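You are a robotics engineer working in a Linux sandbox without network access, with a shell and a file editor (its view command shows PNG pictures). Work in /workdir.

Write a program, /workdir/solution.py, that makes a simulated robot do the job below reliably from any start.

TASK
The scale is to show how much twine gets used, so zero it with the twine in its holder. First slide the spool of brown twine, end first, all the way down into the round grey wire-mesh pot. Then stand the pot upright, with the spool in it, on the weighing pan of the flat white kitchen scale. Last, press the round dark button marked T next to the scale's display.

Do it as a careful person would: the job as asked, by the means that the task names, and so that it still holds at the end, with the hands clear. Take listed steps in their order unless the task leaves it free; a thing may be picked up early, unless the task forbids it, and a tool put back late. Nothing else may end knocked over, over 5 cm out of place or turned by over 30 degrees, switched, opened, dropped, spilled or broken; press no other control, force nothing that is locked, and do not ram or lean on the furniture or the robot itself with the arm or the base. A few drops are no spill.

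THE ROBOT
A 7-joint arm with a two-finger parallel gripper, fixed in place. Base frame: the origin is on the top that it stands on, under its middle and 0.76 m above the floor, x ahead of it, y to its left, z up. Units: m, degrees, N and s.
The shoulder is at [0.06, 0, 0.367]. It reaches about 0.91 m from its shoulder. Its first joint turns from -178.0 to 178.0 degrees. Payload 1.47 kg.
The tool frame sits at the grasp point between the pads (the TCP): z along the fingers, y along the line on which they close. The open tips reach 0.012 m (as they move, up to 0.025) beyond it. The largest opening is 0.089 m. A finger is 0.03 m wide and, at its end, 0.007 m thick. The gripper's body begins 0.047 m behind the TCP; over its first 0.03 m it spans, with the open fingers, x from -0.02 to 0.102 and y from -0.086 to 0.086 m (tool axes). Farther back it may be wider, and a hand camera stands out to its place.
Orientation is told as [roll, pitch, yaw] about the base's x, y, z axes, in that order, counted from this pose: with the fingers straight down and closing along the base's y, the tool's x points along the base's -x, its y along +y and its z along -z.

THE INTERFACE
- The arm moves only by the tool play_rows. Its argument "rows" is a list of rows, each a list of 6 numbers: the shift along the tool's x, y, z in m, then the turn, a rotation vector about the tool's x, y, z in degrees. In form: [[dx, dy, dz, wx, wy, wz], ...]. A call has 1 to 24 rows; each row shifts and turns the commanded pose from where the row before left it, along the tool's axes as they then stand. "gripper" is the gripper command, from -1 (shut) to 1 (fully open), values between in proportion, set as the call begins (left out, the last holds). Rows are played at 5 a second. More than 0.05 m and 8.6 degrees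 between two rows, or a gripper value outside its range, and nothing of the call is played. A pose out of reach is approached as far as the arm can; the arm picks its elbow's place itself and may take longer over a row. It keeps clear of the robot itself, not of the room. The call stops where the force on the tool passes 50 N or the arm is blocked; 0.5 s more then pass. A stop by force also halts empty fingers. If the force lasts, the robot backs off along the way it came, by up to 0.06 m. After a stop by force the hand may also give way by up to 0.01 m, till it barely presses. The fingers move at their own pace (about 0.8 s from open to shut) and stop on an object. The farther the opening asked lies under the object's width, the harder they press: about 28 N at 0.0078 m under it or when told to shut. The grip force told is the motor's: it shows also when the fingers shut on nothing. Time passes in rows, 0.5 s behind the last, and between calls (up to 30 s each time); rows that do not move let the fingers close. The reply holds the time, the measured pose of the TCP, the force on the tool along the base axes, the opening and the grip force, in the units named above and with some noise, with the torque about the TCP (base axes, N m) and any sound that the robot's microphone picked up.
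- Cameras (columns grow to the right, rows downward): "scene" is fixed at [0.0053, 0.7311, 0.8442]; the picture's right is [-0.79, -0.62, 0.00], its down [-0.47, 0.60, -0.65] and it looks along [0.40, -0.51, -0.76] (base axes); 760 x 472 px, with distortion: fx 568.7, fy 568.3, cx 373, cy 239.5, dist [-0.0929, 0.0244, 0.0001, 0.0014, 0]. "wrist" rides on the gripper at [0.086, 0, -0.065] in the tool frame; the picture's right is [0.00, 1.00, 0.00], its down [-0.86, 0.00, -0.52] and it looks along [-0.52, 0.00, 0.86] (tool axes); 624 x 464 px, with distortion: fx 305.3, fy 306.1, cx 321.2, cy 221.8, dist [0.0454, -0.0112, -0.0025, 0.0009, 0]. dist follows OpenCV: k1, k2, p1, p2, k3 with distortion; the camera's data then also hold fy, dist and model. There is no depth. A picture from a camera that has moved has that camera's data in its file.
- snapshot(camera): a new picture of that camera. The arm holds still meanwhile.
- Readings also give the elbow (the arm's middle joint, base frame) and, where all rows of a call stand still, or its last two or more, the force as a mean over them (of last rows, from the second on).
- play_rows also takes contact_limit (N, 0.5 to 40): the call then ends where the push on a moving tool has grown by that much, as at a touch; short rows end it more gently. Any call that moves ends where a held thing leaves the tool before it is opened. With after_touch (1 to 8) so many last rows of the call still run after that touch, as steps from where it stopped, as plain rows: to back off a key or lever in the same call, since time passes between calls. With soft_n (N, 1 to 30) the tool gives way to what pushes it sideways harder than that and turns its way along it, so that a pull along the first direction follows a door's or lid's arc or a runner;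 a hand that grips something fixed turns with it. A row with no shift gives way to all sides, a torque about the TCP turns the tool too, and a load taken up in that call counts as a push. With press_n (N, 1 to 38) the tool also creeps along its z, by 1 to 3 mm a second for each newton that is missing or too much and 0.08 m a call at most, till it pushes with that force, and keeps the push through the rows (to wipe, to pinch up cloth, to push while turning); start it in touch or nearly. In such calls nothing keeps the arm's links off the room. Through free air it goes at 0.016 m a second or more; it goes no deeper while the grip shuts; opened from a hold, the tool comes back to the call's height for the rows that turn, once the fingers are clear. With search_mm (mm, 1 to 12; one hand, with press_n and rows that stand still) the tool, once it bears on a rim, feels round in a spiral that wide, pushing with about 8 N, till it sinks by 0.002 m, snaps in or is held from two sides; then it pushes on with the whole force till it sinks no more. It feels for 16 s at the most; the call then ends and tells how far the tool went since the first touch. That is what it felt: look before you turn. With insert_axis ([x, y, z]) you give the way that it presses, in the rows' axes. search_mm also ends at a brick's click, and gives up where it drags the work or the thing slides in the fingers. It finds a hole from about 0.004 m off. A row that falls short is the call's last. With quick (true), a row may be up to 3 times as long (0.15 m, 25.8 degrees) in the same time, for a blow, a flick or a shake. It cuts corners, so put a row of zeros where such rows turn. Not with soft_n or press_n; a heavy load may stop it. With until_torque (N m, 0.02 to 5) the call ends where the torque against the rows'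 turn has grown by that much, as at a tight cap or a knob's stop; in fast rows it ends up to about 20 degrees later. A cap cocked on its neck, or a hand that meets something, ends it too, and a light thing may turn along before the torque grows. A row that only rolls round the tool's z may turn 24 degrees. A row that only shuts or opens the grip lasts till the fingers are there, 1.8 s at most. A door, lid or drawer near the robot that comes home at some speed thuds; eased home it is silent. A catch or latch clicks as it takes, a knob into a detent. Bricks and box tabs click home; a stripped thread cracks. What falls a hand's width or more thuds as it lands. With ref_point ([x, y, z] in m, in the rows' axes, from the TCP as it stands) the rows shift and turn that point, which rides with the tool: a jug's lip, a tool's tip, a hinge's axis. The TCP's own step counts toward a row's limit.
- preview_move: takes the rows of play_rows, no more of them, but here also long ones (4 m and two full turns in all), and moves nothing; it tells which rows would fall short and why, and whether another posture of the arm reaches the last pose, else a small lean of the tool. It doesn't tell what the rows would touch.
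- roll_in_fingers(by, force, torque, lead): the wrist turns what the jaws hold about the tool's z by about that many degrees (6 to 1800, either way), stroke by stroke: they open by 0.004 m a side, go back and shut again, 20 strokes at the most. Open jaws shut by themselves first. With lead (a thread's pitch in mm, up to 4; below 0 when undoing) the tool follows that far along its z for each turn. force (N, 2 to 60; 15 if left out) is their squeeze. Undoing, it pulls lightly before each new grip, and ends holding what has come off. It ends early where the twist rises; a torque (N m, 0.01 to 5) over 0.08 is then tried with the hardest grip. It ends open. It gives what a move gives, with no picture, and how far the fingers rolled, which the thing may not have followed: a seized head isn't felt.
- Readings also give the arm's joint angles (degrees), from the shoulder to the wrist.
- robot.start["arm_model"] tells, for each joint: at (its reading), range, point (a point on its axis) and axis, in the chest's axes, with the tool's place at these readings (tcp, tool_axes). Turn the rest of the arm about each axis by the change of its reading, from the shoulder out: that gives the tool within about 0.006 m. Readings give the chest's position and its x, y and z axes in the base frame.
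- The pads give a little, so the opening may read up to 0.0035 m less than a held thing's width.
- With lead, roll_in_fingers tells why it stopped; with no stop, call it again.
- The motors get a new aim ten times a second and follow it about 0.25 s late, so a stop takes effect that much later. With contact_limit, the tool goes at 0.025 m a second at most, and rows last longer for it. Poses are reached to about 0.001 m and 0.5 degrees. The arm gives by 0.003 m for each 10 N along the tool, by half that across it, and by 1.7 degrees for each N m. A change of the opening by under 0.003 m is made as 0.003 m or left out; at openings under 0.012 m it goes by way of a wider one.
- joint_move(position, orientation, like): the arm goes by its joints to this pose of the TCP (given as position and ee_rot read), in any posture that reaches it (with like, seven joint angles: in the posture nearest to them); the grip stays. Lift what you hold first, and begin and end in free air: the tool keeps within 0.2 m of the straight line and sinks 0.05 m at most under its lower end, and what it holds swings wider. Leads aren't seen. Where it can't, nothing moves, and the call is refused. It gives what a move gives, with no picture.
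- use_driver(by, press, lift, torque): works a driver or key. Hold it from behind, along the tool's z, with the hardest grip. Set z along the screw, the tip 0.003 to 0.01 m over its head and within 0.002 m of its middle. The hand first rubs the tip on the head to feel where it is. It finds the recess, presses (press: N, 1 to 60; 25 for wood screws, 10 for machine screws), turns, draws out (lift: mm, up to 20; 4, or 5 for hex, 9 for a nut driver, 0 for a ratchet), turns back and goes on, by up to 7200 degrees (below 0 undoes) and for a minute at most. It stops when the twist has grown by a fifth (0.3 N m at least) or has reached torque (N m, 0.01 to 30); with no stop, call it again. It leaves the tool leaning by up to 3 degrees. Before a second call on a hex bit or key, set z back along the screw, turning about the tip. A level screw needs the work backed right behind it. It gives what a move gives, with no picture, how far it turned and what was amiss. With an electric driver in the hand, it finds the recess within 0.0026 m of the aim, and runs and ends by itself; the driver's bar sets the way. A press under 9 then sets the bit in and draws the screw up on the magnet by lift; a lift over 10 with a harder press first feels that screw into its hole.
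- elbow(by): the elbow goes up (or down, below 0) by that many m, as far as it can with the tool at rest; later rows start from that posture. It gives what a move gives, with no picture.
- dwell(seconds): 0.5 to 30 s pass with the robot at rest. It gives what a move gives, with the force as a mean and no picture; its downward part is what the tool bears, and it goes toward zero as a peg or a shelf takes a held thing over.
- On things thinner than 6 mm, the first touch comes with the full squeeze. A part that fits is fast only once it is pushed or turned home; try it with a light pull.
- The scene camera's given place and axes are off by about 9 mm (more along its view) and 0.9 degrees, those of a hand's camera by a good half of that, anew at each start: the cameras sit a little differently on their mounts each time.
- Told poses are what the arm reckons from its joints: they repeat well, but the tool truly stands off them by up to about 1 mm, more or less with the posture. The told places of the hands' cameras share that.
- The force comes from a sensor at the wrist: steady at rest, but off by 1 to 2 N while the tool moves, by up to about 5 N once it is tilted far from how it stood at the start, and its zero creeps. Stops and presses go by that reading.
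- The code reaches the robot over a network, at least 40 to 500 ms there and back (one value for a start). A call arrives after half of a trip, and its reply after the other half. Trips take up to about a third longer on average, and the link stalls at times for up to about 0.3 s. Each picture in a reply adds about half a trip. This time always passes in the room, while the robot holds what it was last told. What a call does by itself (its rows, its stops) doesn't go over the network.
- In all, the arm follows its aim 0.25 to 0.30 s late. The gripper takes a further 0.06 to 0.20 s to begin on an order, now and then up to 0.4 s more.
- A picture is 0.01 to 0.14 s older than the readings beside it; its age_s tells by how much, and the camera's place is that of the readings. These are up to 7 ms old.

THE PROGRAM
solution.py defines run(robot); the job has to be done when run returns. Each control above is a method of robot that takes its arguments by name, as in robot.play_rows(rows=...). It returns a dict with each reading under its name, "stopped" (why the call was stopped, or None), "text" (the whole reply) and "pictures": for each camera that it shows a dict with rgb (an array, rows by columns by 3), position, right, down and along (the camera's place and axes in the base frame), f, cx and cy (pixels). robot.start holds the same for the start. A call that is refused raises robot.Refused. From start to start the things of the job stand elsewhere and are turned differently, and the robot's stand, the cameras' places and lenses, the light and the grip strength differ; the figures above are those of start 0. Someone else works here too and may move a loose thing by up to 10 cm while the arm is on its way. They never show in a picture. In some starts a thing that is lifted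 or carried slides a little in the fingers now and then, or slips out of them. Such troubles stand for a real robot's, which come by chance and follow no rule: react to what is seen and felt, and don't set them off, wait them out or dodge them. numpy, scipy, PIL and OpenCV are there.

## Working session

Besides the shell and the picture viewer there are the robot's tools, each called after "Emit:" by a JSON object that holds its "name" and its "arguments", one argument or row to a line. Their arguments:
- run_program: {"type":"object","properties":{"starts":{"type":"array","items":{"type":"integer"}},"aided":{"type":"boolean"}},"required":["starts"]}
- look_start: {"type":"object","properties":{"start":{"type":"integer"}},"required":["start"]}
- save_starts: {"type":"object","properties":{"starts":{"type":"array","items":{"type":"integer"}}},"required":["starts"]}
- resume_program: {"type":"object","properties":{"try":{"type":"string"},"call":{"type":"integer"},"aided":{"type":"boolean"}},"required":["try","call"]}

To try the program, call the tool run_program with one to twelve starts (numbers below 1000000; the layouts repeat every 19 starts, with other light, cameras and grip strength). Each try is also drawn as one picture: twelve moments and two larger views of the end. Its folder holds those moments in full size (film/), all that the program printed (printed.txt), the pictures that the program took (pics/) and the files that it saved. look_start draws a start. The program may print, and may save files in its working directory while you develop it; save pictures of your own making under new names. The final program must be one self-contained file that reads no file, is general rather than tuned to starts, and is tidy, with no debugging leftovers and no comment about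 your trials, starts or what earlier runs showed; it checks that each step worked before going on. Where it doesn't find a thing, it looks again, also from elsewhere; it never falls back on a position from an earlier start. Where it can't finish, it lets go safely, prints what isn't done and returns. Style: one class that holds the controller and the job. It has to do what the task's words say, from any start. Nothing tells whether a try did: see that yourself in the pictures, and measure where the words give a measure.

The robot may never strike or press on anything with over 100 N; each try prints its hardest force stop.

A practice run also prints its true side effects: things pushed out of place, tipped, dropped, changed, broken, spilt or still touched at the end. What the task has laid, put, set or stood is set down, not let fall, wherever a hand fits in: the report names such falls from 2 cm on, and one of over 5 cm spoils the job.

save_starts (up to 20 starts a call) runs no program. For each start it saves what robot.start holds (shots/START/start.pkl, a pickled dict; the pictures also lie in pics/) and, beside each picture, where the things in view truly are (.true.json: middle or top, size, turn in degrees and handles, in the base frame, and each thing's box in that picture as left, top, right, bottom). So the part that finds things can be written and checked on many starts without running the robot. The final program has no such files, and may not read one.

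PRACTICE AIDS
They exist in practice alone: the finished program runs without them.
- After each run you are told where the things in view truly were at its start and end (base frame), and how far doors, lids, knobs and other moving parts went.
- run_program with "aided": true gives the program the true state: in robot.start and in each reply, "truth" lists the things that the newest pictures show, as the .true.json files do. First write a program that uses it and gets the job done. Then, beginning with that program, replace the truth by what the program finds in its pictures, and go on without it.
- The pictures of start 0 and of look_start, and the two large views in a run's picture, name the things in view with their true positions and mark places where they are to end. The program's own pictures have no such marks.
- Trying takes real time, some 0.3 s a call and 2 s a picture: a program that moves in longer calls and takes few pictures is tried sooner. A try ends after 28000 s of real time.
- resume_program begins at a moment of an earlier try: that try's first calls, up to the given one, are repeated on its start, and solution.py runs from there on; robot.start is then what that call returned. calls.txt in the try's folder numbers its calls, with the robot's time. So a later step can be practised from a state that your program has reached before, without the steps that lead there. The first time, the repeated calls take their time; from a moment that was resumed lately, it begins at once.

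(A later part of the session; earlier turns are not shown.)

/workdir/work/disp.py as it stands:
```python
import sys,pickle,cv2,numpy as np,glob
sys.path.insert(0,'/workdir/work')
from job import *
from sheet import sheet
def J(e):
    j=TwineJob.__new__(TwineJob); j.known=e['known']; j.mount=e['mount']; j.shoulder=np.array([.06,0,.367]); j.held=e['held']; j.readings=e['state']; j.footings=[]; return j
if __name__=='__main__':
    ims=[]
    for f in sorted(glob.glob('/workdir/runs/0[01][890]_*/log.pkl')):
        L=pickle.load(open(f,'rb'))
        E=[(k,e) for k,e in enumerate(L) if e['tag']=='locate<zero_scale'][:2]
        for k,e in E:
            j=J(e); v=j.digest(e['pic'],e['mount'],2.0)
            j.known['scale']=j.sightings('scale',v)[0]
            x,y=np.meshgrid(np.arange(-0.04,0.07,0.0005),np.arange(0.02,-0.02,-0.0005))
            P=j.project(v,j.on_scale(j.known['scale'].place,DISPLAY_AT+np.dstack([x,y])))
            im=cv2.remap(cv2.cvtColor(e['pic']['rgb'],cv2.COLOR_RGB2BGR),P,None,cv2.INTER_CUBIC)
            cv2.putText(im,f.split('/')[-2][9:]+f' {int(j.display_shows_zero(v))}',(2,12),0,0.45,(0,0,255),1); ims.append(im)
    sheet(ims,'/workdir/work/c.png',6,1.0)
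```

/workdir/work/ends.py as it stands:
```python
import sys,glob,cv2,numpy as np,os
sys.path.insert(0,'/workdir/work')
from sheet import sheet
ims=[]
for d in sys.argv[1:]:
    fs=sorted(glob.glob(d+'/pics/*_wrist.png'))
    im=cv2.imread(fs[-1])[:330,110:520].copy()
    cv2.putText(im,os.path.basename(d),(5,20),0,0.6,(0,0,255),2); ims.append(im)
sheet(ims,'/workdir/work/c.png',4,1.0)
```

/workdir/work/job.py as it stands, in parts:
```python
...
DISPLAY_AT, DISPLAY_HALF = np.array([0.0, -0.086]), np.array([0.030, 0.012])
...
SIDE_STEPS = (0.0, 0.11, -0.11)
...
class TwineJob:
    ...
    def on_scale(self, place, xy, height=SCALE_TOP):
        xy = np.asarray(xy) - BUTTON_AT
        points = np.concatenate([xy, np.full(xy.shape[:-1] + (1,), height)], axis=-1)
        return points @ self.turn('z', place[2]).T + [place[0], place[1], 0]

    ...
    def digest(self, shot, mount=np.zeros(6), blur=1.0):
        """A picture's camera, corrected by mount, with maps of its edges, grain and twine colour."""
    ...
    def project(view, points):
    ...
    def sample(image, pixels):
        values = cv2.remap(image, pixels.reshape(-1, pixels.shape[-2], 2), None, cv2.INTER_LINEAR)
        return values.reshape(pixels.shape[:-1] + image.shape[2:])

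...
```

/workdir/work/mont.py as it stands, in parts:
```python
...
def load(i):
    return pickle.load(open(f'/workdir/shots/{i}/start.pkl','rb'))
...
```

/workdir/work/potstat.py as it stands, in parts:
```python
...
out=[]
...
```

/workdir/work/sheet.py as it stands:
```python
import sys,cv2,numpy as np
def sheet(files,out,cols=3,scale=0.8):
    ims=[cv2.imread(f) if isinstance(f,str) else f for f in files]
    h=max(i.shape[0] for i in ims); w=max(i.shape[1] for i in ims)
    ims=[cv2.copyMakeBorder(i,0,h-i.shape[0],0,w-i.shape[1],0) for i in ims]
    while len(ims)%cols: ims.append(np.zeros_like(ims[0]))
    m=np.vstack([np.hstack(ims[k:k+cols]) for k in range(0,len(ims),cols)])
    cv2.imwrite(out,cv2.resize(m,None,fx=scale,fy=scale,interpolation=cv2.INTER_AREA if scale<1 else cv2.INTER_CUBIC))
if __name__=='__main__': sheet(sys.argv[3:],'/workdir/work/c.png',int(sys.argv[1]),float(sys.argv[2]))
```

Emit:
{"name": "run_program", "arguments": {
  "starts": [1000,1001,1002,1003,1004,1005,1006,1007,1008,1009,1010,1011]
}}

```text
start 1000: the program ran to its end; ended at 118 s after 71 calls; force stops 0; side effects: none; picture: runs/028_start1000/film.png
truly, at the start (base frame, m): cord spool middle [0.424, 0.309, 0.056], turned -80.0 degrees; pen pot middle [0.26, 0.344, 0.049], turned 42.0 degrees; kitchen scale pan top [0.547, 0.572, 0.018], turned 45.0 degrees; kitchen scale tare button middle [0.659, 0.537, 0.019], slid to -0.0 (shut 0.0, open 0.002); green and white spare braid middle [0.318, 0.537, 0.003], its own corners [[0.505, 0.704, 0.003], [0.485, 0.724, 0.003], [0.132, 0.37, 0.003], [0.151, 0.351, 0.003]], 100% lying open; length of red ribbon middle [0.294, 0.583, 0.0], its own corners [[0.432, 0.728, 0.0], [0.422, 0.737, 0.0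], [0.157, 0.437, 0.0], [0.167, 0.428, 0.0]], 100% lying open; length of white cord middle [0.232, 0.614, 0.002]; clothes peg middle [0.16, 0.666, 0.005], turned -175.0 degrees; peg jaw middle [0.155, 0.672, 0.005], turned to -0.0 degrees (shut 0.0, open 14.0); kitchen scale middle [0.559, 0.559, 0.009], turned 45.0 degrees; red and white braid middle [-0.153, 0.359, 0.087], its own corners [[-0.073, 0.212, 0.003], [-0.047, 0.223, 0.003], [-0.204, 0.44, 0.03], [-0.223, 0.419, 0.029]], 63% lying open
truly, at the end (base frame, m): cord spool middle [0.545, 0.571, 0.078], turned -70.0 degrees; pen pot middle [0.547, 0.57, 0.067], turned 32.0 degrees; kitchen scale pan top [0.547, 0.572, 0.018], turned 45.0 degrees; kitchen scale tare button middle [0.659, 0.537, 0.019], slid to -0.0 (shut 0.0, open 0.002); kitchen scale middle [0.559, 0.559, 0.009], turned 45.0 degrees; green and white spare braid middle [0.318, 0.537, 0.003], its own corners [[0.505, 0.704, 0.003], [0.485, 0.724, 0.003], [0.132, 0.37, 0.003], [0.151, 0.351, 0.003]], 100% lying open; length of red ribbon middle [0.294, 0.583, 0.0], its own corners [[0.432, 0.728, 0.0], [0.422, 0.737, 0.0], [0.157, 0.437, 0.0], [0.167, 0.428, 0.0]], 100% lying open; length of white cord middle [0.232, 0.614, 0.002]
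truly, parts that move: kitchen scale tare button slides from 0 (shut) to 2 (open) mm: -0 at the start, -0 to -0 on the way, -0 at the end; peg jaw turns from 0 (shut) to 14 (open) degrees: -0 at the start, -0 to -0 on the way, -0 at the end; peg jaw turns from 0 (shut) to 14 (open) degrees: -0 at the start, -0 to -0 on the way, -0 at the end; peg jaw turns from 0 (shut) to 14 (open) degrees: -0 at the start, -0 to -0 on the way, -0 at the end
Done: the spool is in the pot, the pot is on the pan, and the scale is zeroed.

start 1001: the program ran to its end; ended at 118 s after 71 calls; force stops 0; side effects: none; picture: runs/028_start1001/film.png
truly, at the start (base frame, m): cord spool middle [0.258, 0.06, 0.056], turned 165.0 degrees; pen pot middle [0.323, 0.16, 0.049], turned 47.0 degrees; kitchen scale pan top [0.544, 0.498, 0.018], turned 45.0 degrees; kitchen scale tare button middle [0.656, 0.464, 0.019], slid to -0.0 (shut 0.0, open 0.002)
truly, at the end (base frame, m): cord spool middle [0.544, 0.501, 0.078], turned -168.0 degrees; pen pot middle [0.544, 0.5, 0.067], turned 62.0 degrees; kitchen scale tare button middle [0.656, 0.464, 0.019], slid to -0.0 (shut 0.0, open 0.002); kitchen scale middle [0.557, 0.486, 0.009], turned 45.0 degrees; green and white spare braid middle [0.53, 0.679, 0.003], its own corners [[0.717, 0.846, 0.003], [0.697, 0.865, 0.003], [0.344, 0.512, 0.003], [0.364, 0.492, 0.003]], 100% lying open; length of red ribbon middle [0.506, 0.724, 0.0], its own corners [[0.644, 0.869, 0.0], [0.634, 0.878, 0.0], [0.369, 0.579, 0.0], [0.379, 0.57, 0.0]], 100% lying open; length of white cord middle [0.444, 0.755, 0.002]
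truly, parts that move: kitchen scale tare button slides from 0 (shut) to 2 (open) mm: -0 at the start, -0 to 1.4 on the way, -0 at the end; loaded glue stick slides from 0 (shut) to 100 (open) mm: 0 at the start, 0 to 0 on the way, 0 at the end; glue gun switch slides from 0 (shut) to 7 (open) mm: 7 at the start, 7 to 7 on the way, 7 at the end; glue gun trigger turns from 0 (shut) to 22 (open) degrees: -0 at the start, -0 to -0 on the way, -0 at the end; feed collar slides from 0 (shut) to 6 (open) mm: -0 at the start, -0 to -0 on the way, -0 at the end
Done: the spool is in the pot, the pot is on the pan, and the scale is zeroed.

start 1002: the program ran to its end; ended at 144 s after 73 calls; force stops 0; side effects: none; picture: runs/028_start1002/film.png
truly, at the start (base frame, m): cord spool middle [0.195, 0.195, 0.056], turned 77.0 degrees; pen pot middle [0.354, 0.424, 0.049], turned 4.0 degrees; kitchen scale pan top [0.55, 0.575, 0.018], turned 45.0 degrees; kitchen scale tare button middle [0.663, 0.541, 0.019], slid to -0.0 (shut 0.0, open 0.002); green and white spare braid middle [0.318, 0.537, 0.003], its own corners [[0.505, 0.704, 0.003], [0.485, 0.724, 0.003], [0.132, 0.37, 0.003], [0.151, 0.351, 0.003]], 100% lying open; length of red ribbon middle [0.294, 0.583, 0.0], its own corners [[0.432, 0.728, 0.0], [0.422, 0.737, 0.0], [0.157, 0.437, 0.0], [0.167, 0.428, 0.0]], 100% lying open; kitchen scale middle [0.563, 0.563, 0.009], turned 45.0 degrees; length of white cord middle [0.232, 0.614, 0.002]
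truly, at the end (base frame, m): cord spool middle [0.549, 0.576, 0.078], turned 92.0 degrees; pen pot middle [0.549, 0.575, 0.067], turned -6.0 degrees; kitchen scale pan top [0.55, 0.575, 0.018], turned 45.0 degrees; kitchen scale tare button middle [0.663, 0.541, 0.019], slid to -0.0 (shut 0.0, open 0.002); kitchen scale middle [0.563, 0.563, 0.009], turned 45.0 degrees; green and white spare braid middle [0.318, 0.537, 0.003], its own corners [[0.505, 0.704, 0.003], [0.485, 0.724, 0.003], [0.132, 0.37, 0.003], [0.151, 0.351, 0.003]], 100% lying open; length of red ribbon middle [0.294, 0.583, 0.0], its own corners [[0.432, 0.728, 0.0], [0.422, 0.737, 0.0], [0.157, 0.437, 0.0], [0.167, 0.428, 0.0]], 100% lying open; length of white cord middle [0.232, 0.614, 0.002]
truly, parts that move: kitchen scale tare button slides from 0 (shut) to 2 (open) mm: -0 at the start, -0 to -0 on the way, -0 at the end; peg jaw turns from 0 (shut) to 14 (open) degrees: -0 at the start, -0 to -0 on the way, -0 at the end; peg jaw turns from 0 (shut) to 14 (open) degrees: -0 at the start, -0 to -0 on the way, -0 at the end; peg jaw turns from 0 (shut) to 14 (open) degrees: -0 at the start, -0 to -0 on the way, -0 at the end
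Done: the spool is in the pot, the pot is on the pan, and the scale is zeroed.

start 1003: the program ran to its end; ended at 128 s after 69 calls; force stops 0; side effects: none; picture: runs/028_start1003/film.png
truly, at the start (base frame, m): cord spool middle [0.151, -0.213, 0.056], turned 60.0 degrees; pen pot middle [0.455, -0.394, 0.049], turned -159.0 degrees; kitchen scale pan top [0.567, -0.541, 0.018], turned -45.0 degrees; kitchen scale tare button middle [0.532, -0.653, 0.019], slid to -0.0 (shut 0.0, open 0.002); red and white braid middle [0.571, -0.059, 0.087], its own corners [[0.425, -0.139, 0.003], [0.435, -0.165, 0.003], [0.652, -0.008, 0.03], [0.631, 0.011, 0.029]], 63% lying open; unfinished rope basket middle [0.571, -0.01, 0.089], turned 137.0 degrees; loaded glue stick middle [0.353, 0.027, 0.113], slid to 0.0 (shut 0.0, open 0.1); glue gun switch middle [0.373, 0.016, 0.079], slid to 0.007 (shut 0.0, open 0.007); feed collar middle [0.372, 0.072, 0.081], slid to -0.0 (shut 0.0, open 0.006); glue gun middle [0.384, 0.047, 0.066], turned -45.0 degrees; glue gun trigger middle [0.377, 0.041, 0.045], turned to -0.0 degrees (shut 0.0, open 22.0); cord offcut middle [0.397, -0.002, 0.002], turned -45.0 degrees; cord offcut middle [0.408, 0.006, 0.002], turned -45.0 degrees; cord offcut middle [0.452, 0.054, 0.003], turned -45.0 degrees; cord offcut middle [0.417, 0.089, 0.002], turned -45.0 degrees; ribbon scrap middle [0.431, 0.093, 0.0], its own corners [[0.42, 0.09, 0.0], [0.429, 0.081, 0.0], [0.443, 0.095, 0.0], [0.433, 0.104, 0.0]], 100% lying open
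truly, at the end (base frame, m): cord spool middle [0.568, -0.539, 0.078], turned 73.0 degrees; pen pot middle [0.569, -0.542, 0.067], turned -166.0 degrees; kitchen scale tare button middle [0.532, -0.653, 0.019], slid to -0.0 (shut 0.0, open 0.002); kitchen scale middle [0.554, -0.553, 0.009], turned -45.0 degrees; green and white spare braid middle [0.75, -0.53, 0.003], its own corners [[0.917, -0.717, 0.003], [0.936, -0.697, 0.003], [0.583, -0.343, 0.003], [0.563, -0.363, 0.003]], 100% lying open; length of red ribbon middle [0.795, -0.506, 0.0], its own corners [[0.94, -0.643, 0.0], [0.949, -0.633, 0.0], [0.65, -0.369, 0.0], [0.641, -0.378, 0.0]], 100% lying open; length of white cord middle [0.826, -0.444, 0.002]
truly, parts that move: kitchen scale tare button slides from 0 (shut) to 2 (open) mm: -0 at the start, -0 to 0.7 on the way, -0 at the end; loaded glue stick slides from 0 (shut) to 100 (open) mm: 0 at the start, 0 to 0 on the way, 0 at the end; glue gun switch slides from 0 (shut) to 7 (open) mm: 7 at the start, 7 to 7 on the way, 7 at the end; feed collar slides from 0 (shut) to 6 (open) mm: -0 at the start, -0 to -0 on the way, -0 at the end; glue gun trigger turns from 0 (shut) to 22 (open) degrees: -0 at the start, -0 to -0 on the way, -0 at the end; wire stand turns from 0 (shut) to 70 (open) degrees: -0 at the start, -0 to -0 on the way, -0 at the end
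Done: the spool is in the pot, the pot is on the pan, and the scale is zeroed.

start 1004: the program ran to its end; ended at 126 s after 71 calls; force stops 0; side effects: none; picture: runs/028_start1004/film.png
truly, at the start (base frame, m): cord spool middle [0.021, 0.567, 0.056], turned -1.0 degrees; pen pot middle [0.064, 0.284, 0.049], turned -20.0 degrees; kitchen scale pan top [-0.018, 0.735, 0.018], turned 90.0 degrees; kitchen scale tare button middle [0.086, 0.79, 0.019], slid to -0.0 (shut 0.0, open 0.002); clothes peg middle [-0.358, 0.583, 0.005], turned -130.0 degrees; length of white cord middle [-0.27, 0.598, 0.002]; peg jaw middle [-0.366, 0.584, 0.005], turned to -0.0 degrees (shut 0.0, open 14.0); ribbon rose middle [-0.463, 0.39, 0.01], turned -176.0 degrees; ribbon rose middle [-0.471, 0.418, 0.01], turned -163.0 degrees; ribbon rose middle [-0.473, 0.464, 0.01], turned 123.0 degrees; trim tray middle [-0.475, 0.46, 0.009], turned 90.0 degrees; red and white braid middle [-0.362, 0.145, 0.087], its own corners [[-0.202, 0.099, 0.003], [-0.191, 0.125, 0.003], [-0.455, 0.167, 0.03], [-0.454, 0.139, 0.029]], 63% lying open; length of red ribbon middle [-0.204, 0.62, 0.0], its own corners [[-0.21, 0.82, 0.0], [-0.223, 0.819, 0.0], [-0.199, 0.42, 0.0], [-0.185, 0.421, 0.0]], 100% lying open; green and white spare braid middle [-0.155, 0.605, 0.003], its own corners [[-0.141, 0.855, 0.003], [-0.169, 0.855, 0.003], [-0.169, 0.355, 0.003], [-0.141, 0.355, 0.003]], 100% lying open; ribbon bow middle [-0.479, 0.523, 0.008], turned -155.0 degrees; ribbon bow middle [-0.512, 0.4, 0.008], turned 118.0 degrees
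truly, at the end (base frame, m): cord spool middle [-0.013, 0.735, 0.078], turned -46.0 degrees; pen pot middle [-0.016, 0.736, 0.067], turned -64.0 degrees; kitchen scale tare button middle [0.086, 0.79, 0.019], slid to -0.0 (shut 0.0, open 0.002); kitchen scale middle [0.0, 0.735, 0.009], turned 90.0 degrees; green and white spare braid middle [-0.155, 0.605, 0.003], its own corners [[-0.141, 0.855, 0.003], [-0.169, 0.855, 0.003], [-0.169, 0.355, 0.003], [-0.141, 0.355, 0.003]], 100% lying open; length of red ribbon middle [-0.204, 0.62, 0.0], its own corners [[-0.21, 0.82, 0.0], [-0.223, 0.819, 0.0], [-0.199, 0.42, 0.0], [-0.185, 0.421, 0.0]], 100% lying open; length of white cord middle [-0.27, 0.598, 0.002]; clothes peg middle [-0.358, 0.583, 0.005], turned -130.0 degrees; peg jaw middle [-0.366, 0.584, 0.005], turned to -0.0 degrees (shut 0.0, open 14.0)
truly, parts that move: kitchen scale tare button slides from 0 (shut) to 2 (open) mm: -0 at the start, -0 to -0 on the way, -0 at the end; peg jaw turns from 0 (shut) to 14 (open) degrees: -0 at the start, -0 to -0 on the way, -0 at the end; loaded glue stick slides from 0 (shut) to 100 (open) mm: 0 at the start, 0 to 0 on the way, 0 at the end; peg jaw turns from 0 (shut) to 14 (open) degrees: -0 at the start, -0 to -0 on the way, -0 at the end; peg jaw turns from 0 (shut) to 14 (open) degrees: -0 at the start, -0 to -0 on the way, -0 at the end
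Done: the spool is in the pot, the pot is on the pan, and the scale is zeroed.

start 1005: the program ran to its end; ended at 134 s after 69 calls; force stops 0; side effects: none; picture: runs/028_start1005/film.png
truly, at the start (base frame, m): cord spool middle [0.494, 0.098, 0.056], turned -171.0 degrees; pen pot middle [0.374, 0.063, 0.049], turned -171.0 degrees; kitchen scale pan top [0.792, -0.032, 0.018], turned 0.0 degrees; kitchen scale tare button middle [0.847, -0.136, 0.019], slid to -0.0 (shut 0.0, open 0.002); unfinished rope basket middle [0.361, 0.347, 0.089], turned -178.0 degrees; red and white braid middle [0.395, 0.312, 0.087], its own corners [[0.349, 0.152, 0.003], [0.375, 0.141, 0.003], [0.417, 0.405, 0.03], [0.389, 0.404, 0.029]], 63% lying open; loaded glue stick middle [0.181, 0.218, 0.113], slid to 0.0 (shut 0.0, open 0.1); glue gun switch middle [0.203, 0.224, 0.079], slid to 0.007 (shut 0.0, open 0.007); glue gun middle [0.188, 0.255, 0.066], turned 0.0 degrees; glue gun trigger middle [0.187, 0.245, 0.045], turned to -0.0 degrees (shut 0.0, open 22.0); cord offcut middle [0.231, 0.307, 0.003], turned 0.0 degrees; cord offcut middle [0.234, 0.242, 0.002], turned 0.0 degrees; cord offcut middle [0.232, 0.229, 0.002], turned 0.0 degrees; ribbon scrap middle [0.189, 0.32, 0.0], its own corners [[0.183, 0.311, 0.0], [0.196, 0.311, 0.0], [0.196, 0.33, 0.0], [0.183, 0.33, 0.0]], 100% lying open; cord offcut middle [0.182, 0.308, 0.002], turned 0.0 degrees; hot glue stick middle [0.069, 0.569, 0.054], turned 0.0 degrees
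truly, at the end (base frame, m): cord spool middle [0.788, -0.033, 0.078], turned -162.0 degrees; pen pot middle [0.79, -0.033, 0.067], turned -165.0 degrees; kitchen scale tare button middle [0.847, -0.136, 0.019], slid to -0.0 (shut 0.0, open 0.002); kitchen scale middle [0.792, -0.05, 0.009], turned 0.0 degrees; green and white spare braid middle [0.855, 0.105, 0.003], its own corners [[1.105, 0.091, 0.003], [1.105, 0.119, 0.003], [0.605, 0.119, 0.003], [0.605, 0.091, 0.003]], 100% lying open; length of red ribbon middle [0.87, 0.154, 0.0], its own corners [[1.07, 0.16, 0.0], [1.069, 0.173, 0.0], [0.67, 0.148, 0.0], [0.671, 0.135, 0.0]], 100% lying open; length of white cord middle [0.848, 0.22, 0.002]
truly, parts that move: kitchen scale tare button slides from 0 (shut) to 2 (open) mm: -0 at the start, -0 to -0 on the way, -0 at the end; loaded glue stick slides from 0 (shut) to 100 (open) mm: 0 at the start, 0 to 0 on the way, 0 at the end; glue gun switch slides from 0 (shut) to 7 (open) mm: 7 at the start, 7 to 7 on the way, 7 at the end; glue gun trigger turns from 0 (shut) to 22 (open) degrees: -0 at the start, -0 to -0 on the way, -0 at the end; feed collar slides from 0 (shut) to 6 (open) mm: -0 at the start, -0 to -0 on the way, -0 at the end; peg jaw turns from 0 (shut) to 14 (open) degrees: -0 at the start, -0 to -0 on the way, -0 at the end; peg jaw turns from 0 (shut) to 14 (open) degrees: -0 at the start, -0 to -0 on the way, -0 at the end; peg jaw turns from 0 (shut) to 14 (open) degrees: -0 at the start, -0 to -0 on the way, -0 at the end
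Done: the spool is in the pot, the pot is on the pan, and the scale is zeroed.

start 1006: the program ran to its end; ended at 132 s after 75 calls; force stops 0; side effects: none; picture: runs/028_start1006/film.png
truly, at the start (base frame, m): cord spool middle [-0.004, -0.184, 0.056], turned -72.0 degrees; pen pot middle [0.209, 0.14, 0.049], turned 143.0 degrees; kitchen scale pan top [0.41, 0.226, 0.018], turned 45.0 degrees; kitchen scale tare button middle [0.523, 0.192, 0.019], slid to -0.0 (shut 0.0, open 0.002); kitchen scale middle [0.423, 0.213, 0.009], turned 45.0 degrees; green and white spare braid middle [0.248, 0.325, 0.003], its own corners [[0.434, 0.492, 0.003], [0.414, 0.512, 0.003], [0.061, 0.158, 0.003], [0.081, 0.139, 0.003]], 100% lying open; length of red ribbon middle [0.224, 0.37, 0.0], its own corners [[0.361, 0.516, 0.0], [0.351, 0.525, 0.0], [0.086, 0.225, 0.0], [0.096, 0.216, 0.0]], 100% lying open; length of white cord middle [0.162, 0.402, 0.002]
truly, at the end (base frame, m): cord spool middle [0.411, 0.226, 0.078], turned 75.0 degrees; pen pot middle [0.41, 0.226, 0.067], turned 136.0 degrees; kitchen scale tare button middle [0.523, 0.192, 0.019], slid to -0.0 (shut 0.0, open 0.002); kitchen scale middle [0.423, 0.213, 0.009], turned 45.0 degrees; green and white spare braid middle [0.248, 0.325, 0.003], its own corners [[0.434, 0.492, 0.003], [0.414, 0.512, 0.003], [0.061, 0.158, 0.003], [0.081, 0.139, 0.003]], 100% lying open; length of red ribbon middle [0.224, 0.37, 0.0], its own corners [[0.361, 0.516, 0.0], [0.351, 0.525, 0.0], [0.086, 0.225, 0.0], [0.096, 0.216, 0.0]], 100% lying open; length of white cord middle [0.162, 0.402, 0.002]
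truly, parts that move: kitchen scale tare button slides from 0 (shut) to 2 (open) mm: -0 at the start, -0 to -0 on the way, -0 at the end; peg jaw turns from 0 (shut) to 14 (open) degrees: -0 at the start, -0 to -0 on the way, -0 at the end; loaded glue stick slides from 0 (shut) to 100 (open) mm: 0 at the start, 0 to 0 on the way, 0 at the end; glue gun trigger turns from 0 (shut) to 22 (open) degrees: -0 at the start, -0 to -0 on the way, -0 at the end; feed collar slides from 0 (shut) to 6 (open) mm: -0 at the start, -0 to -0 on the way, -0 at the end; wire stand turns from 0 (shut) to 70 (open) degrees: -0 at the start, -0 to -0 on the way, -0 at the end
Done: the spool is in the pot, the pot is on the pan, and the scale is zeroed.

start 1007: the program ran to its end; ended at 123 s after 72 calls; force stops 0; side effects: none; picture: runs/028_start1007/film.png
truly, at the start (base frame, m): cord spool middle [0.212, 0.221, 0.056], turned -154.0 degrees; pen pot middle [0.379, 0.479, 0.049], turned 74.0 degrees; kitchen scale pan top [0.535, 0.56, 0.018], turned 45.0 degrees; kitchen scale tare button middle [0.647, 0.525, 0.019], slid to -0.0 (shut 0.0, open 0.002); red and white braid middle [-0.153, 0.359, 0.087], its own corners [[-0.073, 0.212, 0.003], [-0.047, 0.223, 0.003], [-0.204, 0.44, 0.03], [-0.223, 0.419, 0.029]], 63% lying open; unfinished rope basket middle [-0.202, 0.359, 0.089], turned -133.0 degrees; flat-back pearl middle [-0.018, 0.586, 0.006], turned 45.0 degrees; ribbon rose middle [-0.051, 0.603, 0.01], turned 139.0 degrees; flat-back pearl middle [0.001, 0.622, 0.006], turned 45.0 degrees; ribbon rose middle [-0.037, 0.629, 0.01], turned 152.0 degrees; flat-back pearl middle [0.038, 0.638, 0.006], turned 45.0 degrees; ribbon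 bow middle [-0.079, 0.645, 0.008], turned 73.0 degrees; ribbon rose middle [-0.006, 0.663, 0.01], turned 78.0 degrees; trim tray middle [-0.01, 0.661, 0.009], turned 45.0 degrees; flat-back pearl middle [0.046, 0.661, 0.006], turned 45.0 degrees; ribbon bow middle [-0.042, 0.685, 0.008], turned 28.0 degrees
truly, at the end (base frame, m): cord spool middle [0.533, 0.559, 0.078], turned -167.0 degrees; pen pot middle [0.534, 0.56, 0.067], turned 64.0 degrees; kitchen scale pan top [0.535, 0.56, 0.018], turned 45.0 degrees; kitchen scale tare button middle [0.647, 0.525, 0.019], slid to -0.0 (shut 0.0, open 0.002); kitchen scale middle [0.547, 0.547, 0.009], turned 45.0 degrees; green and white spare braid middle [0.318, 0.537, 0.003], its own corners [[0.505, 0.704, 0.003], [0.485, 0.724, 0.003], [0.132, 0.37, 0.003], [0.151, 0.351, 0.003]], 100% lying open; length of red ribbon middle [0.294, 0.583, 0.0], its own corners [[0.432, 0.728, 0.0], [0.422, 0.737, 0.0], [0.157, 0.437, 0.0], [0.167, 0.428, 0.0]], 100% lying open; length of white cord middle [0.232, 0.614, 0.002]; clothes peg middle [0.16, 0.666, 0.005], turned -175.0 degrees; peg jaw middle [0.155, 0.672, 0.005], turned to -0.0 degrees (shut 0.0, open 14.0)
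truly, parts that move: kitchen scale tare button slides from 0 (shut) to 2 (open) mm: -0 at the start, -0 to -0 on the way, -0 at the end; loaded glue stick slides from 0 (shut) to 100 (open) mm: 0 at the start, 0 to 0 on the way, 0 at the end; peg jaw turns from 0 (shut) to 14 (open) degrees: -0 at the start, -0 to -0 on the way, -0 at the end; peg jaw turns from 0 (shut) to 14 (open) degrees: -0 at the start, -0 to -0 on the way, -0 at the end; peg jaw turns from 0 (shut) to 14 (open) degrees: -0 at the start, -0 to -0 on the way, -0 at the end; peg jaw turns from 0 (shut) to 14 (open) degrees: -0 at the start, -0 to -0 on the way, -0 at the end
Done: the spool is in the pot, the pot is on the pan, and the scale is zeroed.

start 1008: the program ran to its end; ended at 124 s after 70 calls; force stops 0; side effects: none; picture: runs/028_start1008/film.png
truly, at the start (base frame, m): cord spool middle [0.313, -0.209, 0.056], turned 173.0 degrees; pen pot middle [0.429, -0.324, 0.049], turned -62.0 degrees; kitchen scale pan top [0.513, -0.487, 0.018], turned -45.0 degrees; kitchen scale tare button middle [0.478, -0.599, 0.019], slid to -0.0 (shut 0.0, open 0.002)
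truly, at the end (base frame, m): cord spool middle [0.511, -0.488, 0.078], turned 166.0 degrees; pen pot middle [0.512, -0.49, 0.067], turned -68.0 degrees; kitchen scale tare button middle [0.478, -0.599, 0.019], slid to -0.0 (shut 0.0, open 0.002); kitchen scale middle [0.5, -0.5, 0.009], turned -45.0 degrees; green and white spare braid middle [0.467, -0.247, 0.003], its own corners [[0.634, -0.434, 0.003], [0.654, -0.414, 0.003], [0.3, -0.061, 0.003], [0.28, -0.08, 0.003]], 100% lying open; length of red ribbon middle [0.512, -0.223, 0.0], its own corners [[0.658, -0.361, 0.0], [0.666, -0.351, 0.0], [0.367, -0.086, 0.0], [0.358, -0.096, 0.0]], 100% lying open; length of white cord middle [0.543, -0.161, 0.002]
truly, parts that move: kitchen scale tare button slides from 0 (shut) to 2 (open) mm: -0 at the start, -0 to 1.3 on the way, -0 at the end; peg jaw turns from 0 (shut) to 14 (open) degrees: -0 at the start, -0 to -0 on the way, -0 at the end; peg jaw turns from 0 (shut) to 14 (open) degrees: -0 at the start, -0 to -0 on the way, -0 at the end; peg jaw turns from 0 (shut) to 14 (open) degrees: -0 at the start, -0 to -0 on the way, -0 at the end; peg jaw turns from 0 (shut) to 14 (open) degrees: -0 at the start, -0 to -0 on the way, -0 at the end
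Done: the spool is in the pot, the pot is on the pan, and the scale is zeroed.

start 1009: the program ran to its end; ended at 253 s after 138 calls; force stops 0; side effects: none; picture: runs/028_start1009/film.png
truly, at the start (base frame, m): cord spool middle [0.34, -0.078, 0.056], turned -141.0 degrees; pen pot middle [0.405, 0.034, 0.049], turned -115.0 degrees; kitchen scale pan top [0.669, 0.018, 0.018], turned 0.0 degrees; kitchen scale tare button middle [0.724, -0.086, 0.019], slid to -0.0 (shut 0.0, open 0.002); green and white spare braid middle [0.505, 0.155, 0.003], its own corners [[0.755, 0.141, 0.003], [0.755, 0.169, 0.003], [0.255, 0.169, 0.003], [0.255, 0.141, 0.003]], 100% lying open; kitchen scale middle [0.669, 0.0, 0.009], turned 0.0 degrees; length of red ribbon middle [0.52, 0.204, 0.0], its own corners [[0.72, 0.21, 0.0], [0.719, 0.223, 0.0], [0.32, 0.198, 0.0], [0.321, 0.185, 0.0]], 100% lying open; length of white cord middle [0.498, 0.27, 0.002]
truly, at the end (base frame, m): cord spool middle [0.668, 0.016, 0.078], turned -105.0 degrees; pen pot middle [0.669, 0.017, 0.067], turned -130.0 degrees; kitchen scale tare button middle [0.724, -0.086, 0.019], slid to -0.0 (shut 0.0, open 0.002); kitchen scale middle [0.669, 0.0, 0.009], turned 0.0 degrees; green and white spare braid middle [0.505, 0.155, 0.003], its own corners [[0.755, 0.141, 0.003], [0.755, 0.169, 0.003], [0.255, 0.169, 0.003], [0.255, 0.141, 0.003]], 100% lying open; length of red ribbon middle [0.52, 0.204, 0.0], its own corners [[0.72, 0.21, 0.0], [0.719, 0.223, 0.0], [0.32, 0.198, 0.0], [0.321, 0.185, 0.0]], 100% lying open; length of white cord middle [0.498, 0.27, 0.002]
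truly, parts that move: kitchen scale tare button slides from 0 (shut) to 2 (open) mm: -0 at the start, -0 to -0 on the way, -0 at the end; peg jaw turns from 0 (shut) to 14 (open) degrees: -0 at the start, -0 to -0 on the way, -0 at the end
Done: the spool is in the pot, the pot is on the pan, and the scale is zeroed.

start 1010: the program ran to its end; ended at 174 s after 103 calls; force stops 0; side effects: none; picture: runs/028_start1010/film.png
truly, at the start (base frame, m): cord spool middle [0.255, -0.187, 0.056], turned -79.0 degrees; pen pot middle [0.24, -0.354, 0.049], turned -52.0 degrees; kitchen scale pan top [0.473, -0.447, 0.018], turned -45.0 degrees; kitchen scale tare button middle [0.438, -0.559, 0.019], slid to -0.0 (shut 0.0, open 0.002)
truly, at the end (base frame, m): cord spool middle [0.47, -0.444, 0.078], turned -89.0 degrees; pen pot middle [0.472, -0.446, 0.067], turned -40.0 degrees; kitchen scale tare button middle [0.438, -0.559, 0.019], slid to -0.0 (shut 0.0, open 0.002); kitchen scale middle [0.46, -0.459, 0.009], turned -45.0 degrees; green and white spare braid middle [0.608, -0.389, 0.003], its own corners [[0.775, -0.575, 0.003], [0.795, -0.555, 0.003], [0.441, -0.202, 0.003], [0.422, -0.222, 0.003]], 100% lying open; length of red ribbon middle [0.654, -0.365, 0.0], its own corners [[0.799, -0.502, 0.0], [0.808, -0.492, 0.0], [0.508, -0.227, 0.0], [0.499, -0.237, 0.0]], 100% lying open; length of white cord middle [0.685, -0.303, 0.002]
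truly, parts that move: kitchen scale tare button slides from 0 (shut) to 2 (open) mm: -0 at the start, -0 to 1.4 on the way, -0 at the end; loaded glue stick slides from 0 (shut) to 100 (open) mm: 0 at the start, 0 to 0 on the way, 0 at the end; glue gun switch slides from 0 (shut) to 7 (open) mm: 7 at the start, 7 to 7 on the way, 7 at the end; glue gun trigger turns from 0 (shut) to 22 (open) degrees: -0 at the start, -0 to -0 on the way, -0 at the end; feed collar slides from 0 (shut) to 6 (open) mm: -0 at the start, -0 to -0 on the way, -0 at the end
Done: the spool is in the pot, the pot is on the pan, and the scale is zeroed.

start 1011: the program ran to its end; ended at 120 s after 70 calls; force stops 0; side effects: none; picture: runs/028_start1011/film.png
truly, at the start (base frame, m): cord spool middle [0.252, 0.047, 0.056], turned -124.0 degrees; pen pot middle [0.631, -0.052, 0.049], turned -118.0 degrees; kitchen scale pan top [0.845, 0.018, 0.018], turned 0.0 degrees; kitchen scale tare button middle [0.9, -0.086, 0.019], slid to -0.0 (shut 0.0, open 0.002)
truly, at the end (base frame, m): cord spool middle [0.848, 0.02, 0.078], turned -132.0 degrees; pen pot middle [0.847, 0.019, 0.067], turned -106.0 degrees; kitchen scale pan top [0.845, 0.018, 0.018], turned 0.0 degrees; kitchen scale tare button middle [0.9, -0.086, 0.019], slid to -0.0 (shut 0.0, open 0.002); kitchen scale middle [0.845, 0.0, 0.009], turned 0.0 degrees; green and white spare braid middle [0.905, 0.155, 0.003], its own corners [[1.155, 0.141, 0.003], [1.155, 0.169, 0.003], [0.655, 0.169, 0.003], [0.655, 0.141, 0.003]], 100% lying open; length of red ribbon middle [0.92, 0.204, 0.0], its own corners [[1.12, 0.21, 0.0], [1.119, 0.223, 0.0], [0.72, 0.198, 0.0], [0.721, 0.185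, 0.0]], 100% lying open; length of white cord middle [0.898, 0.27, 0.002]; clothes peg middle [0.883, 0.358, 0.005], turned 140.0 degrees; peg jaw middle [0.884, 0.366, 0.005], turned to -0.0 degrees (shut 0.0, open 14.0)
truly, parts that move: kitchen scale tare button slides from 0 (shut) to 2 (open) mm: -0 at the start, -0 to -0 on the way, -0 at the end; loaded glue stick slides from 0 (shut) to 100 (open) mm: 0 at the start, 0 to 0 on the way, 0 at the end; feed collar slides from 0 (shut) to 6 (open) mm: -0 at the start, -0 to -0 on the way, -0 at the end; glue gun trigger turns from 0 (shut) to 22 (open) degrees: -0 at the start, -0 to -0 on the way, -0 at the end; glue gun switch slides from 0 (shut) to 7 (open) mm: 7 at the start, 7 to 7 on the way, 7 at the end; peg jaw turns from 0 (shut) to 14 (open) degrees: -0 at the start, -0 to -0 on the way, -0 at the end; peg jaw turns from 0 (shut) to 14 (open) degrees: -0 at the start, -0 to -0 on the way, -0 at the end; peg jaw turns from 0 (shut) to 14 (open) degrees: -0 at the start, -0 to -0 on the way, -0 at the end
Done: the spool is in the pot, the pot is on the pan, and the scale is zeroed.
```

```bash
cd /workdir; python3 work/ev.py runs/028_*; grep -h 'locate scale' runs/028_*/out.txt | awk '{print $(NF-1)}' | sort | tr '\n' ' '
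python3 work/ends.py runs/028_*
```

```text
028_start1000 P cal W P S plan0/0,0 st0.98 held past.78 slideT P in.87 plan15/0,0 st0.62 down P in.94 W press_buttonF v displT P in.94
028_start1001 P cal W P in.30(z0.78) S plan-15/3,0 st0.98 held past.82 slideT P in.87 plan5/-1,0 st0.56 down P in.94 W click v displT P in.94
028_start1002 P cal W P S plan-10/-25,0 st1.0 held past.82 slideT P in.84 plan15/5,0 st0.63 down P in.96 W click v displT P in.96
028_start1003 P cal W P S plan-10/-3,0 st0.99 held past.84 slideT P in.88 plan10/5,0 st0.61 down P in.95 W click v displT P in.95
028_start1004 P cal W P S plan0/-4,0 st0.99 held past.78 slideT P in.83 plan10/51,0 st0.6 down P in.81 W click v displT P in.80
028_start1005 P cal W P S plan0/-3,0 st0.99 held past.78 slideT P in.88 plan10/-21,0 st0.63 down P in.93 W click v displT P in.93
028_start1006 P cal W P S plan-20/-1,0 st0.99 held past.78 slideT P in.82 plan-15/-3,0 st0.43 down P in.83 W click v displT P in.83
028_start1007 P cal W P S plan-5/5,0 st0.99 held past.80 slideT P in.88 plan10/4,0 st0.56 down P in.96 W click v displT P in.96
028_start1008 P cal W P in.24(z0.87) S plan0/0,0 st0.99 held past.75 slideT P in.87 plan0/1,0 st0.58 down P in.87 W click v displT P in.87
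028_start1009 P cal W P S plan0/-4,0 st0.58 pickF P in.26(z0.85) S(z0.0) planNone/ plan55/-22,46 st0.99 again(z0.0) st0.94 down P S plan-15/34,0 st0.98 SLIP pickF P S plan-15/34,0 st0.98 SLIP pickF P in.17(z0.77) S plan-15/34,0 st0.97 held past.82 slideT P in.87 plan0/4,0 st0.64 down P in.87 W click v displT P in.87
028_start1010 P cal W P S plan-5/4,0 st0.99 SLIP carryF P S plan0/-1,0 st0.99 held past.77 slideT P in.87 plan0/3,0 st0.53 SLIP pickF P in.90 plan0/3,0 st0.46 down P in.86 W click v displT P in.85
028_start1011 P cal W P S plan-20/-4,0 st0.99 held past.73 slideT P in.86 plan25/-5,0 st0.62 down P in.90 W click v displT P in.90
0.73 0.79 0.80 0.81 0.81 0.82 0.82 0.82 0.84 0.84 0.85 0.85 0.86 0.87 0.87 0.88 0.89 0.89 0.89 0.89 0.90 0.92 0.92 0.95 
```

View /workdir/work/c.png

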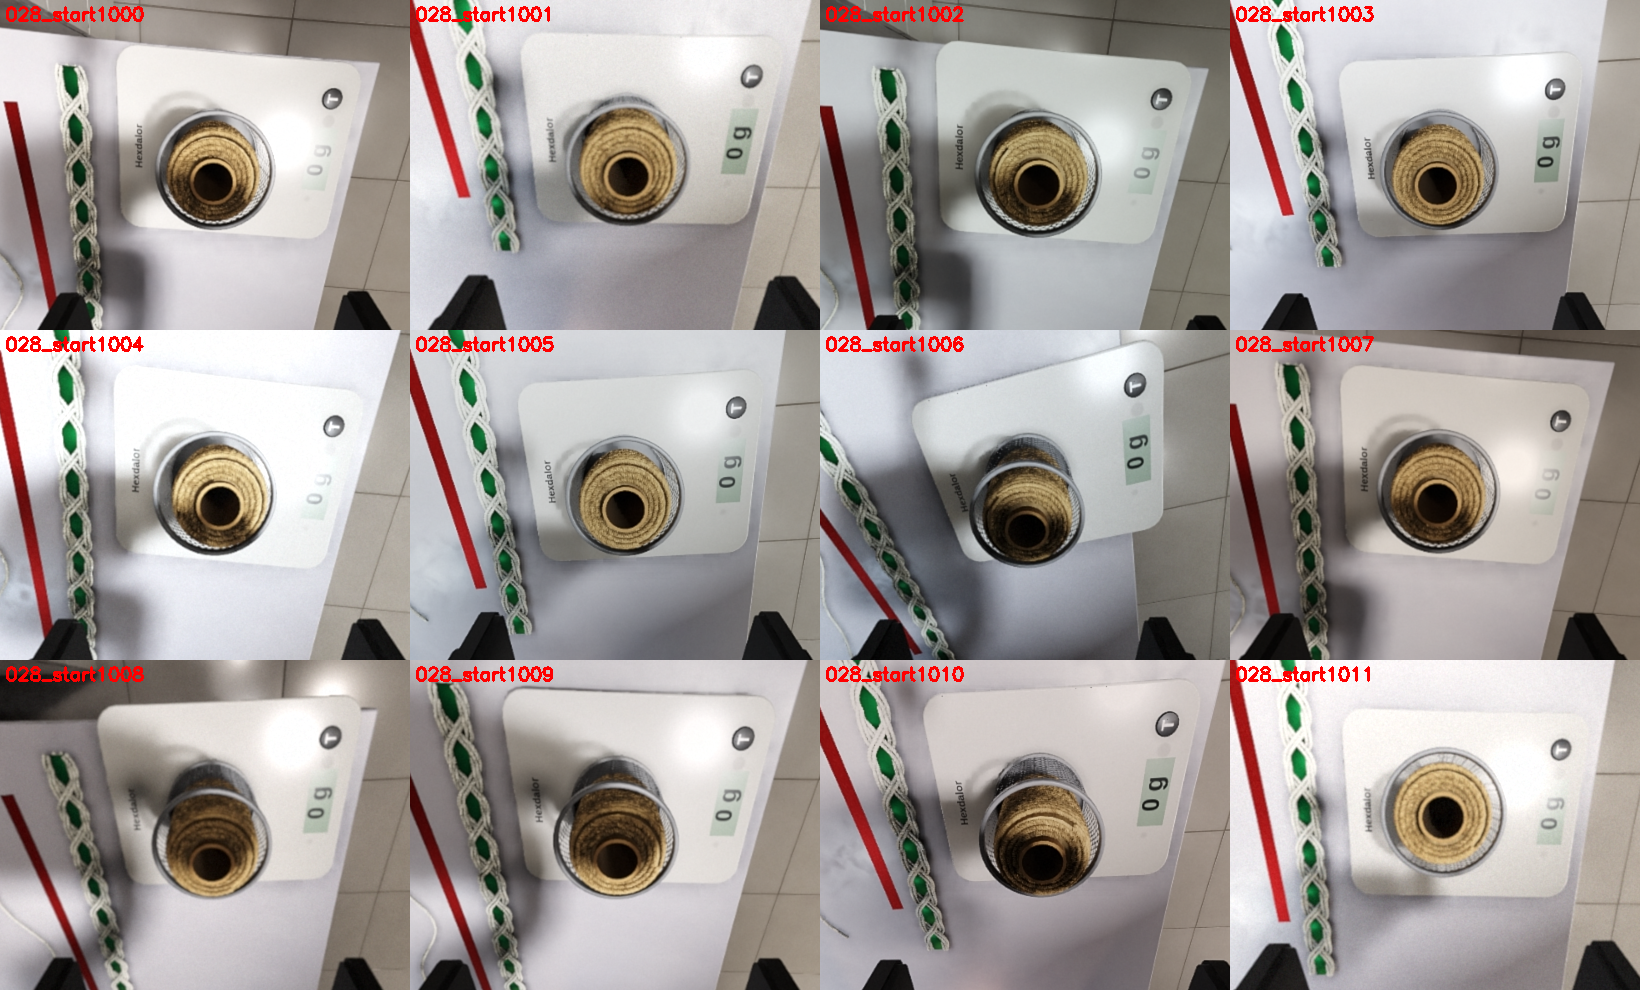

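```bash
cd /workdir; grep -B9 -A4 'press_button' runs/028_start1000/out.txt | cut -c1-200; grep -B5 'press_button' runs/028_start1002/out.txt | cut -c1-200; cd work; cat > t_disp2.py <<'E'
from disp import *
from multiprocessing import Pool
cv2.setNumThreads(1)
def one(f):
    L=pickle.load(open(f,'rb')); out=[]
    for k,e in enumerate(L):
        if e['cam']!='wrist' or e['tag'] not in('locate<zero_scale','display_shows_zero<zero_scale'): continue
        j=J(e); place=(L[k+1]['known'] if k+1<len(L) else e['known'])['scale'].place
        x, y = np.meshgrid(np.arange(-0.029, 0.0291, 0.0005), np.arange(-0.009, 0.0091, 0.0005))
        view=j.digest(e['pic'],e['mount'],2.0)
        pixels=j.project(view,j.on_scale(place, DISPLAY_AT + np.dstack([x, y]))); shade=j.sample(view.shade,pixels)
        ink = cv2.morphologyEx(shade, cv2.MORPH_BLACKHAT, np.ones((11, 11), np.uint8)).mean(axis=0)
        m, en = ink[np.abs(x[0]) < 0.016].mean(), ink[np.abs(x[0]) > 0.020].mean()
        out.append((e['tag'][:4],round(float(en/m),2),round(float(m),3),f.split('/')[-2],k))
    return out
if __name__=='__main__':
    R=sum(Pool(2).map(one,sorted(glob.glob('/workdir/runs/02[1-9]*/log.pkl')+glob.glob('/workdir/runs/03*/log.pkl'))),[])
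    a=sorted(r for r in R if r[0]=='loca'); b=sorted((r for r in R if r[0]=='disp'),reverse=True)
    print(len(a),a[:8]); print(len(b),b[:8]); print(sorted(b,key=lambda r:r[2])[:8])
E
python3 t_disp2.py
```

```text
    #59 play_ 93.9 [0.6136, 0.469, 0.2749] [0.1, 39.8, -123.0] F [-0.1, 0.3, 0.0] w 0.0 20.0 q [34, 33, 8, 96, 30, 15, -45]  
    #60 play_ 94.7 [0.6149, 0.4684, 0.274] [0.2, 39.9, -122.9] F [0.1, 0.3, 0.2] w 0.0 20.5 q [34, 33, 8, 96, 30, 15, -45]  
    #61 play_ 97.3 [0.6399, 0.5064, 0.1506] [-0.1, 40.4, -123.1] F [0.3, 0.1, 0.2] w 0.0 20.5 q [33, 55, 12, 81, 29, 7, -48]  
    #62 play_ 102.5 [0.6577, 0.5326, 0.0625] [-0.1, 40.4, -123.0] F [0.1, 0.0, 0.0] w 0.0 20.2 q [36, 74, 11, 62, 26, 8, -46]  
    #63 play_ 107.6 [0.6573, 0.5317, 0.0559] [-0.1, 40.4, -123.0] F [0.3, 0.3, 0.2] w 0.0 20.1 q [36, 74, 11, 61, 26, 7, -47]  
    #64 play_ 109.6 [0.6389, 0.5063, 0.1496] [0.3, 39.9, -123.3] F [0.2, -0.1, -0.3] w 0.0 20.0 q [35, 55, 10, 81, 30, 7, -48]  
    #65 play_ 111.1 [0.6135, 0.4695, 0.2741] [0.3, 40.0, -123.4] F [0.1, 0.2, 0.0] w 0.0 20.9 q [34, 33, 8, 96, 30, 14, -44]  
    #66 play_ 111.9 [0.6149, 0.4688, 0.2729] [0.0, 39.5, -123.0] F [0.1, 0.2, -0.2] w 0.0 20.0 q [34, 34, 8, 95, 29, 15, -44]  
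    #67 play_ 114.0 [0.6152, 0.4687, 0.273] [0.3, 40.0, -122.9] F [0.1, 0.1, 0.0] w 0.0888 0.1 q [33, 34, 8, 96, 30, 14, -45]  
press_button False (0s)
    #68 play_ 116.2 [0.5974, 0.4762, 0.2407] [0.2, 9.9, -138.5] F [0.1, 0.3, 0.0] w 0.0888 0.0 q [49, 49, -14, 63, 12, 59, -5]  
    #69 pic 15 wrist display_shows_zero<zero_scale
display_shows_zero True (0s)
    #70 play_ 117.6 [0.5252, 0.5479, 0.2397] [0.1, 9.9, -130.0] F [0.1, 0.4, 0.1] w 0.0888 0.1 q [56, 49, -11, 63, 9, 59, -5]  
    #64 play_ 125.8 [0.6592, 0.5354, 0.0615] [-0.2, 40.0, -123.0] F [0.9, -0.7, 0.4] w 0.0 17.0 q [34, 75, 14, 61, 14, 8, -38]  
    #65 play_ 131.6 [0.6581, 0.5346, 0.0579] [-0.2, 40.0, -123.0] F [0.7, -0.6, 0.9] w 0.0 17.1 q [33, 75, 14, 61, 14, 8, -38]  click
    #66 play_ 133.8 [0.6416, 0.5091, 0.1509] [-0.2, 40.0, -123.0] F [0.6, -0.4, 0.4] w 0.0 17.3 q [29, 56, 16, 81, 15, 7, -37]  
    #67 play_ 135.6 [0.6169, 0.4718, 0.2743] [0.3, 40.1, -123.1] F [0.7, -0.7, 0.5] w 0.0 16.9 q [26, 35, 16, 96, 16, 13, -35]  
    #68 play_ 138.1 [0.6169, 0.4718, 0.2742] [0.3, 40.1, -123.1] F [0.7, -0.8, 0.3] w 0.0888 0.1 q [26, 35, 16, 96, 16, 13, -35]  
press_button True (0s)
43 [('loca', 0.52, 0.123, '023_start5', 35), ('loca', 0.6, 0.129, '024_start195', 14), ('loca', 0.61, 0.078, '028_start1008', 14), ('loca', 0.61, 0.177, '022_start2', 30), ('loca', 0.63, 0.096, '021_start1', 31), ('loca', 0.63, 0.118, '022_start17', 37), ('loca', 0.64, 0.171, '025_start2', 26), ('loca', 0.64, 0.179, '028_start1005', 14)]
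43 [('disp', 0.11, 0.112, '027_start396', 26), ('disp', 0.07, 0.184, '022_start9', 24), ('disp', 0.07, 0.171, '028_start1007', 15), ('disp', 0.07, 0.142, '028_start1004', 15), ('disp', 0.06, 0.172, '025_start9', 19), ('disp', 0.06, 0.161, '024_start199', 15), ('disp', 0.05, 0.205, '024_start190', 35), ('disp', 0.05, 0.192, '021_start12', 31)]
[('disp', 0.11, 0.112, '027_start396', 26), ('disp', 0.07, 0.142, '028_start1004', 15), ('disp', 0.04, 0.156, '028_start1011', 15), ('disp', 0.02, 0.157, '024_start198', 27), ('disp', 0.06, 0.161, '024_start199', 15), ('disp', 0.04, 0.169, '028_start1002', 15), ('disp', 0.07, 0.171, '028_start1007', 15), ('disp', 0.06, 0.172, '025_start9', 19)]
```

```bash
cd /workdir; sed -n '52,66p' runs/028_start1000/calls.txt; grep -h 'press_button' runs/02*/out.txt | sort | uniq -c; cat > solution.py <<'E'
import numpy as np
from scipy.spatial.transform import Rotation
def run(robot):
    r = robot.start
    print(r['position'], r['ee_rot'])
    axes = Rotation.from_euler('xyz', r['ee_rot'], degrees=True).as_matrix() @ np.diag([-1.0, 1, -1])
    down = np.array([0, 0, -1.0]) @ axes
    r = robot.play_rows(rows=[[*(0.001 * down), 0, 0, 0]] * 9, contact_limit=6)
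    for i in range(13):
        r = robot.play_rows(rows=[[*(0.001 * down), 0, 0, 0], [0] * 6, [0] * 6, [0] * 6])
        print(10 + i, r['position'], r['force'], r.get('heard'), r['stopped'])
        if r['force'][2] > 14: break
    robot.play_rows(rows=[[*(-0.02 * down), 0, 0, 0]])
E
```

```text
52 84.1 s snapshot
53 85.9 s play_rows
54 85.9 s snapshot
55 86.5 s preview_move
56 88.9 s play_rows
57 90.5 s play_rows
58 91.3 s play_rows
59 93.9 s play_rows
60 94.7 s play_rows
61 97.3 s play_rows
62 102.5 s play_rows
63 107.6 s play_rows
64 109.6 s play_rows
65 111.1 s play_rows
66 111.9 s play_rows
      1 press_button False (0s)
     44 press_button True (0s)
```

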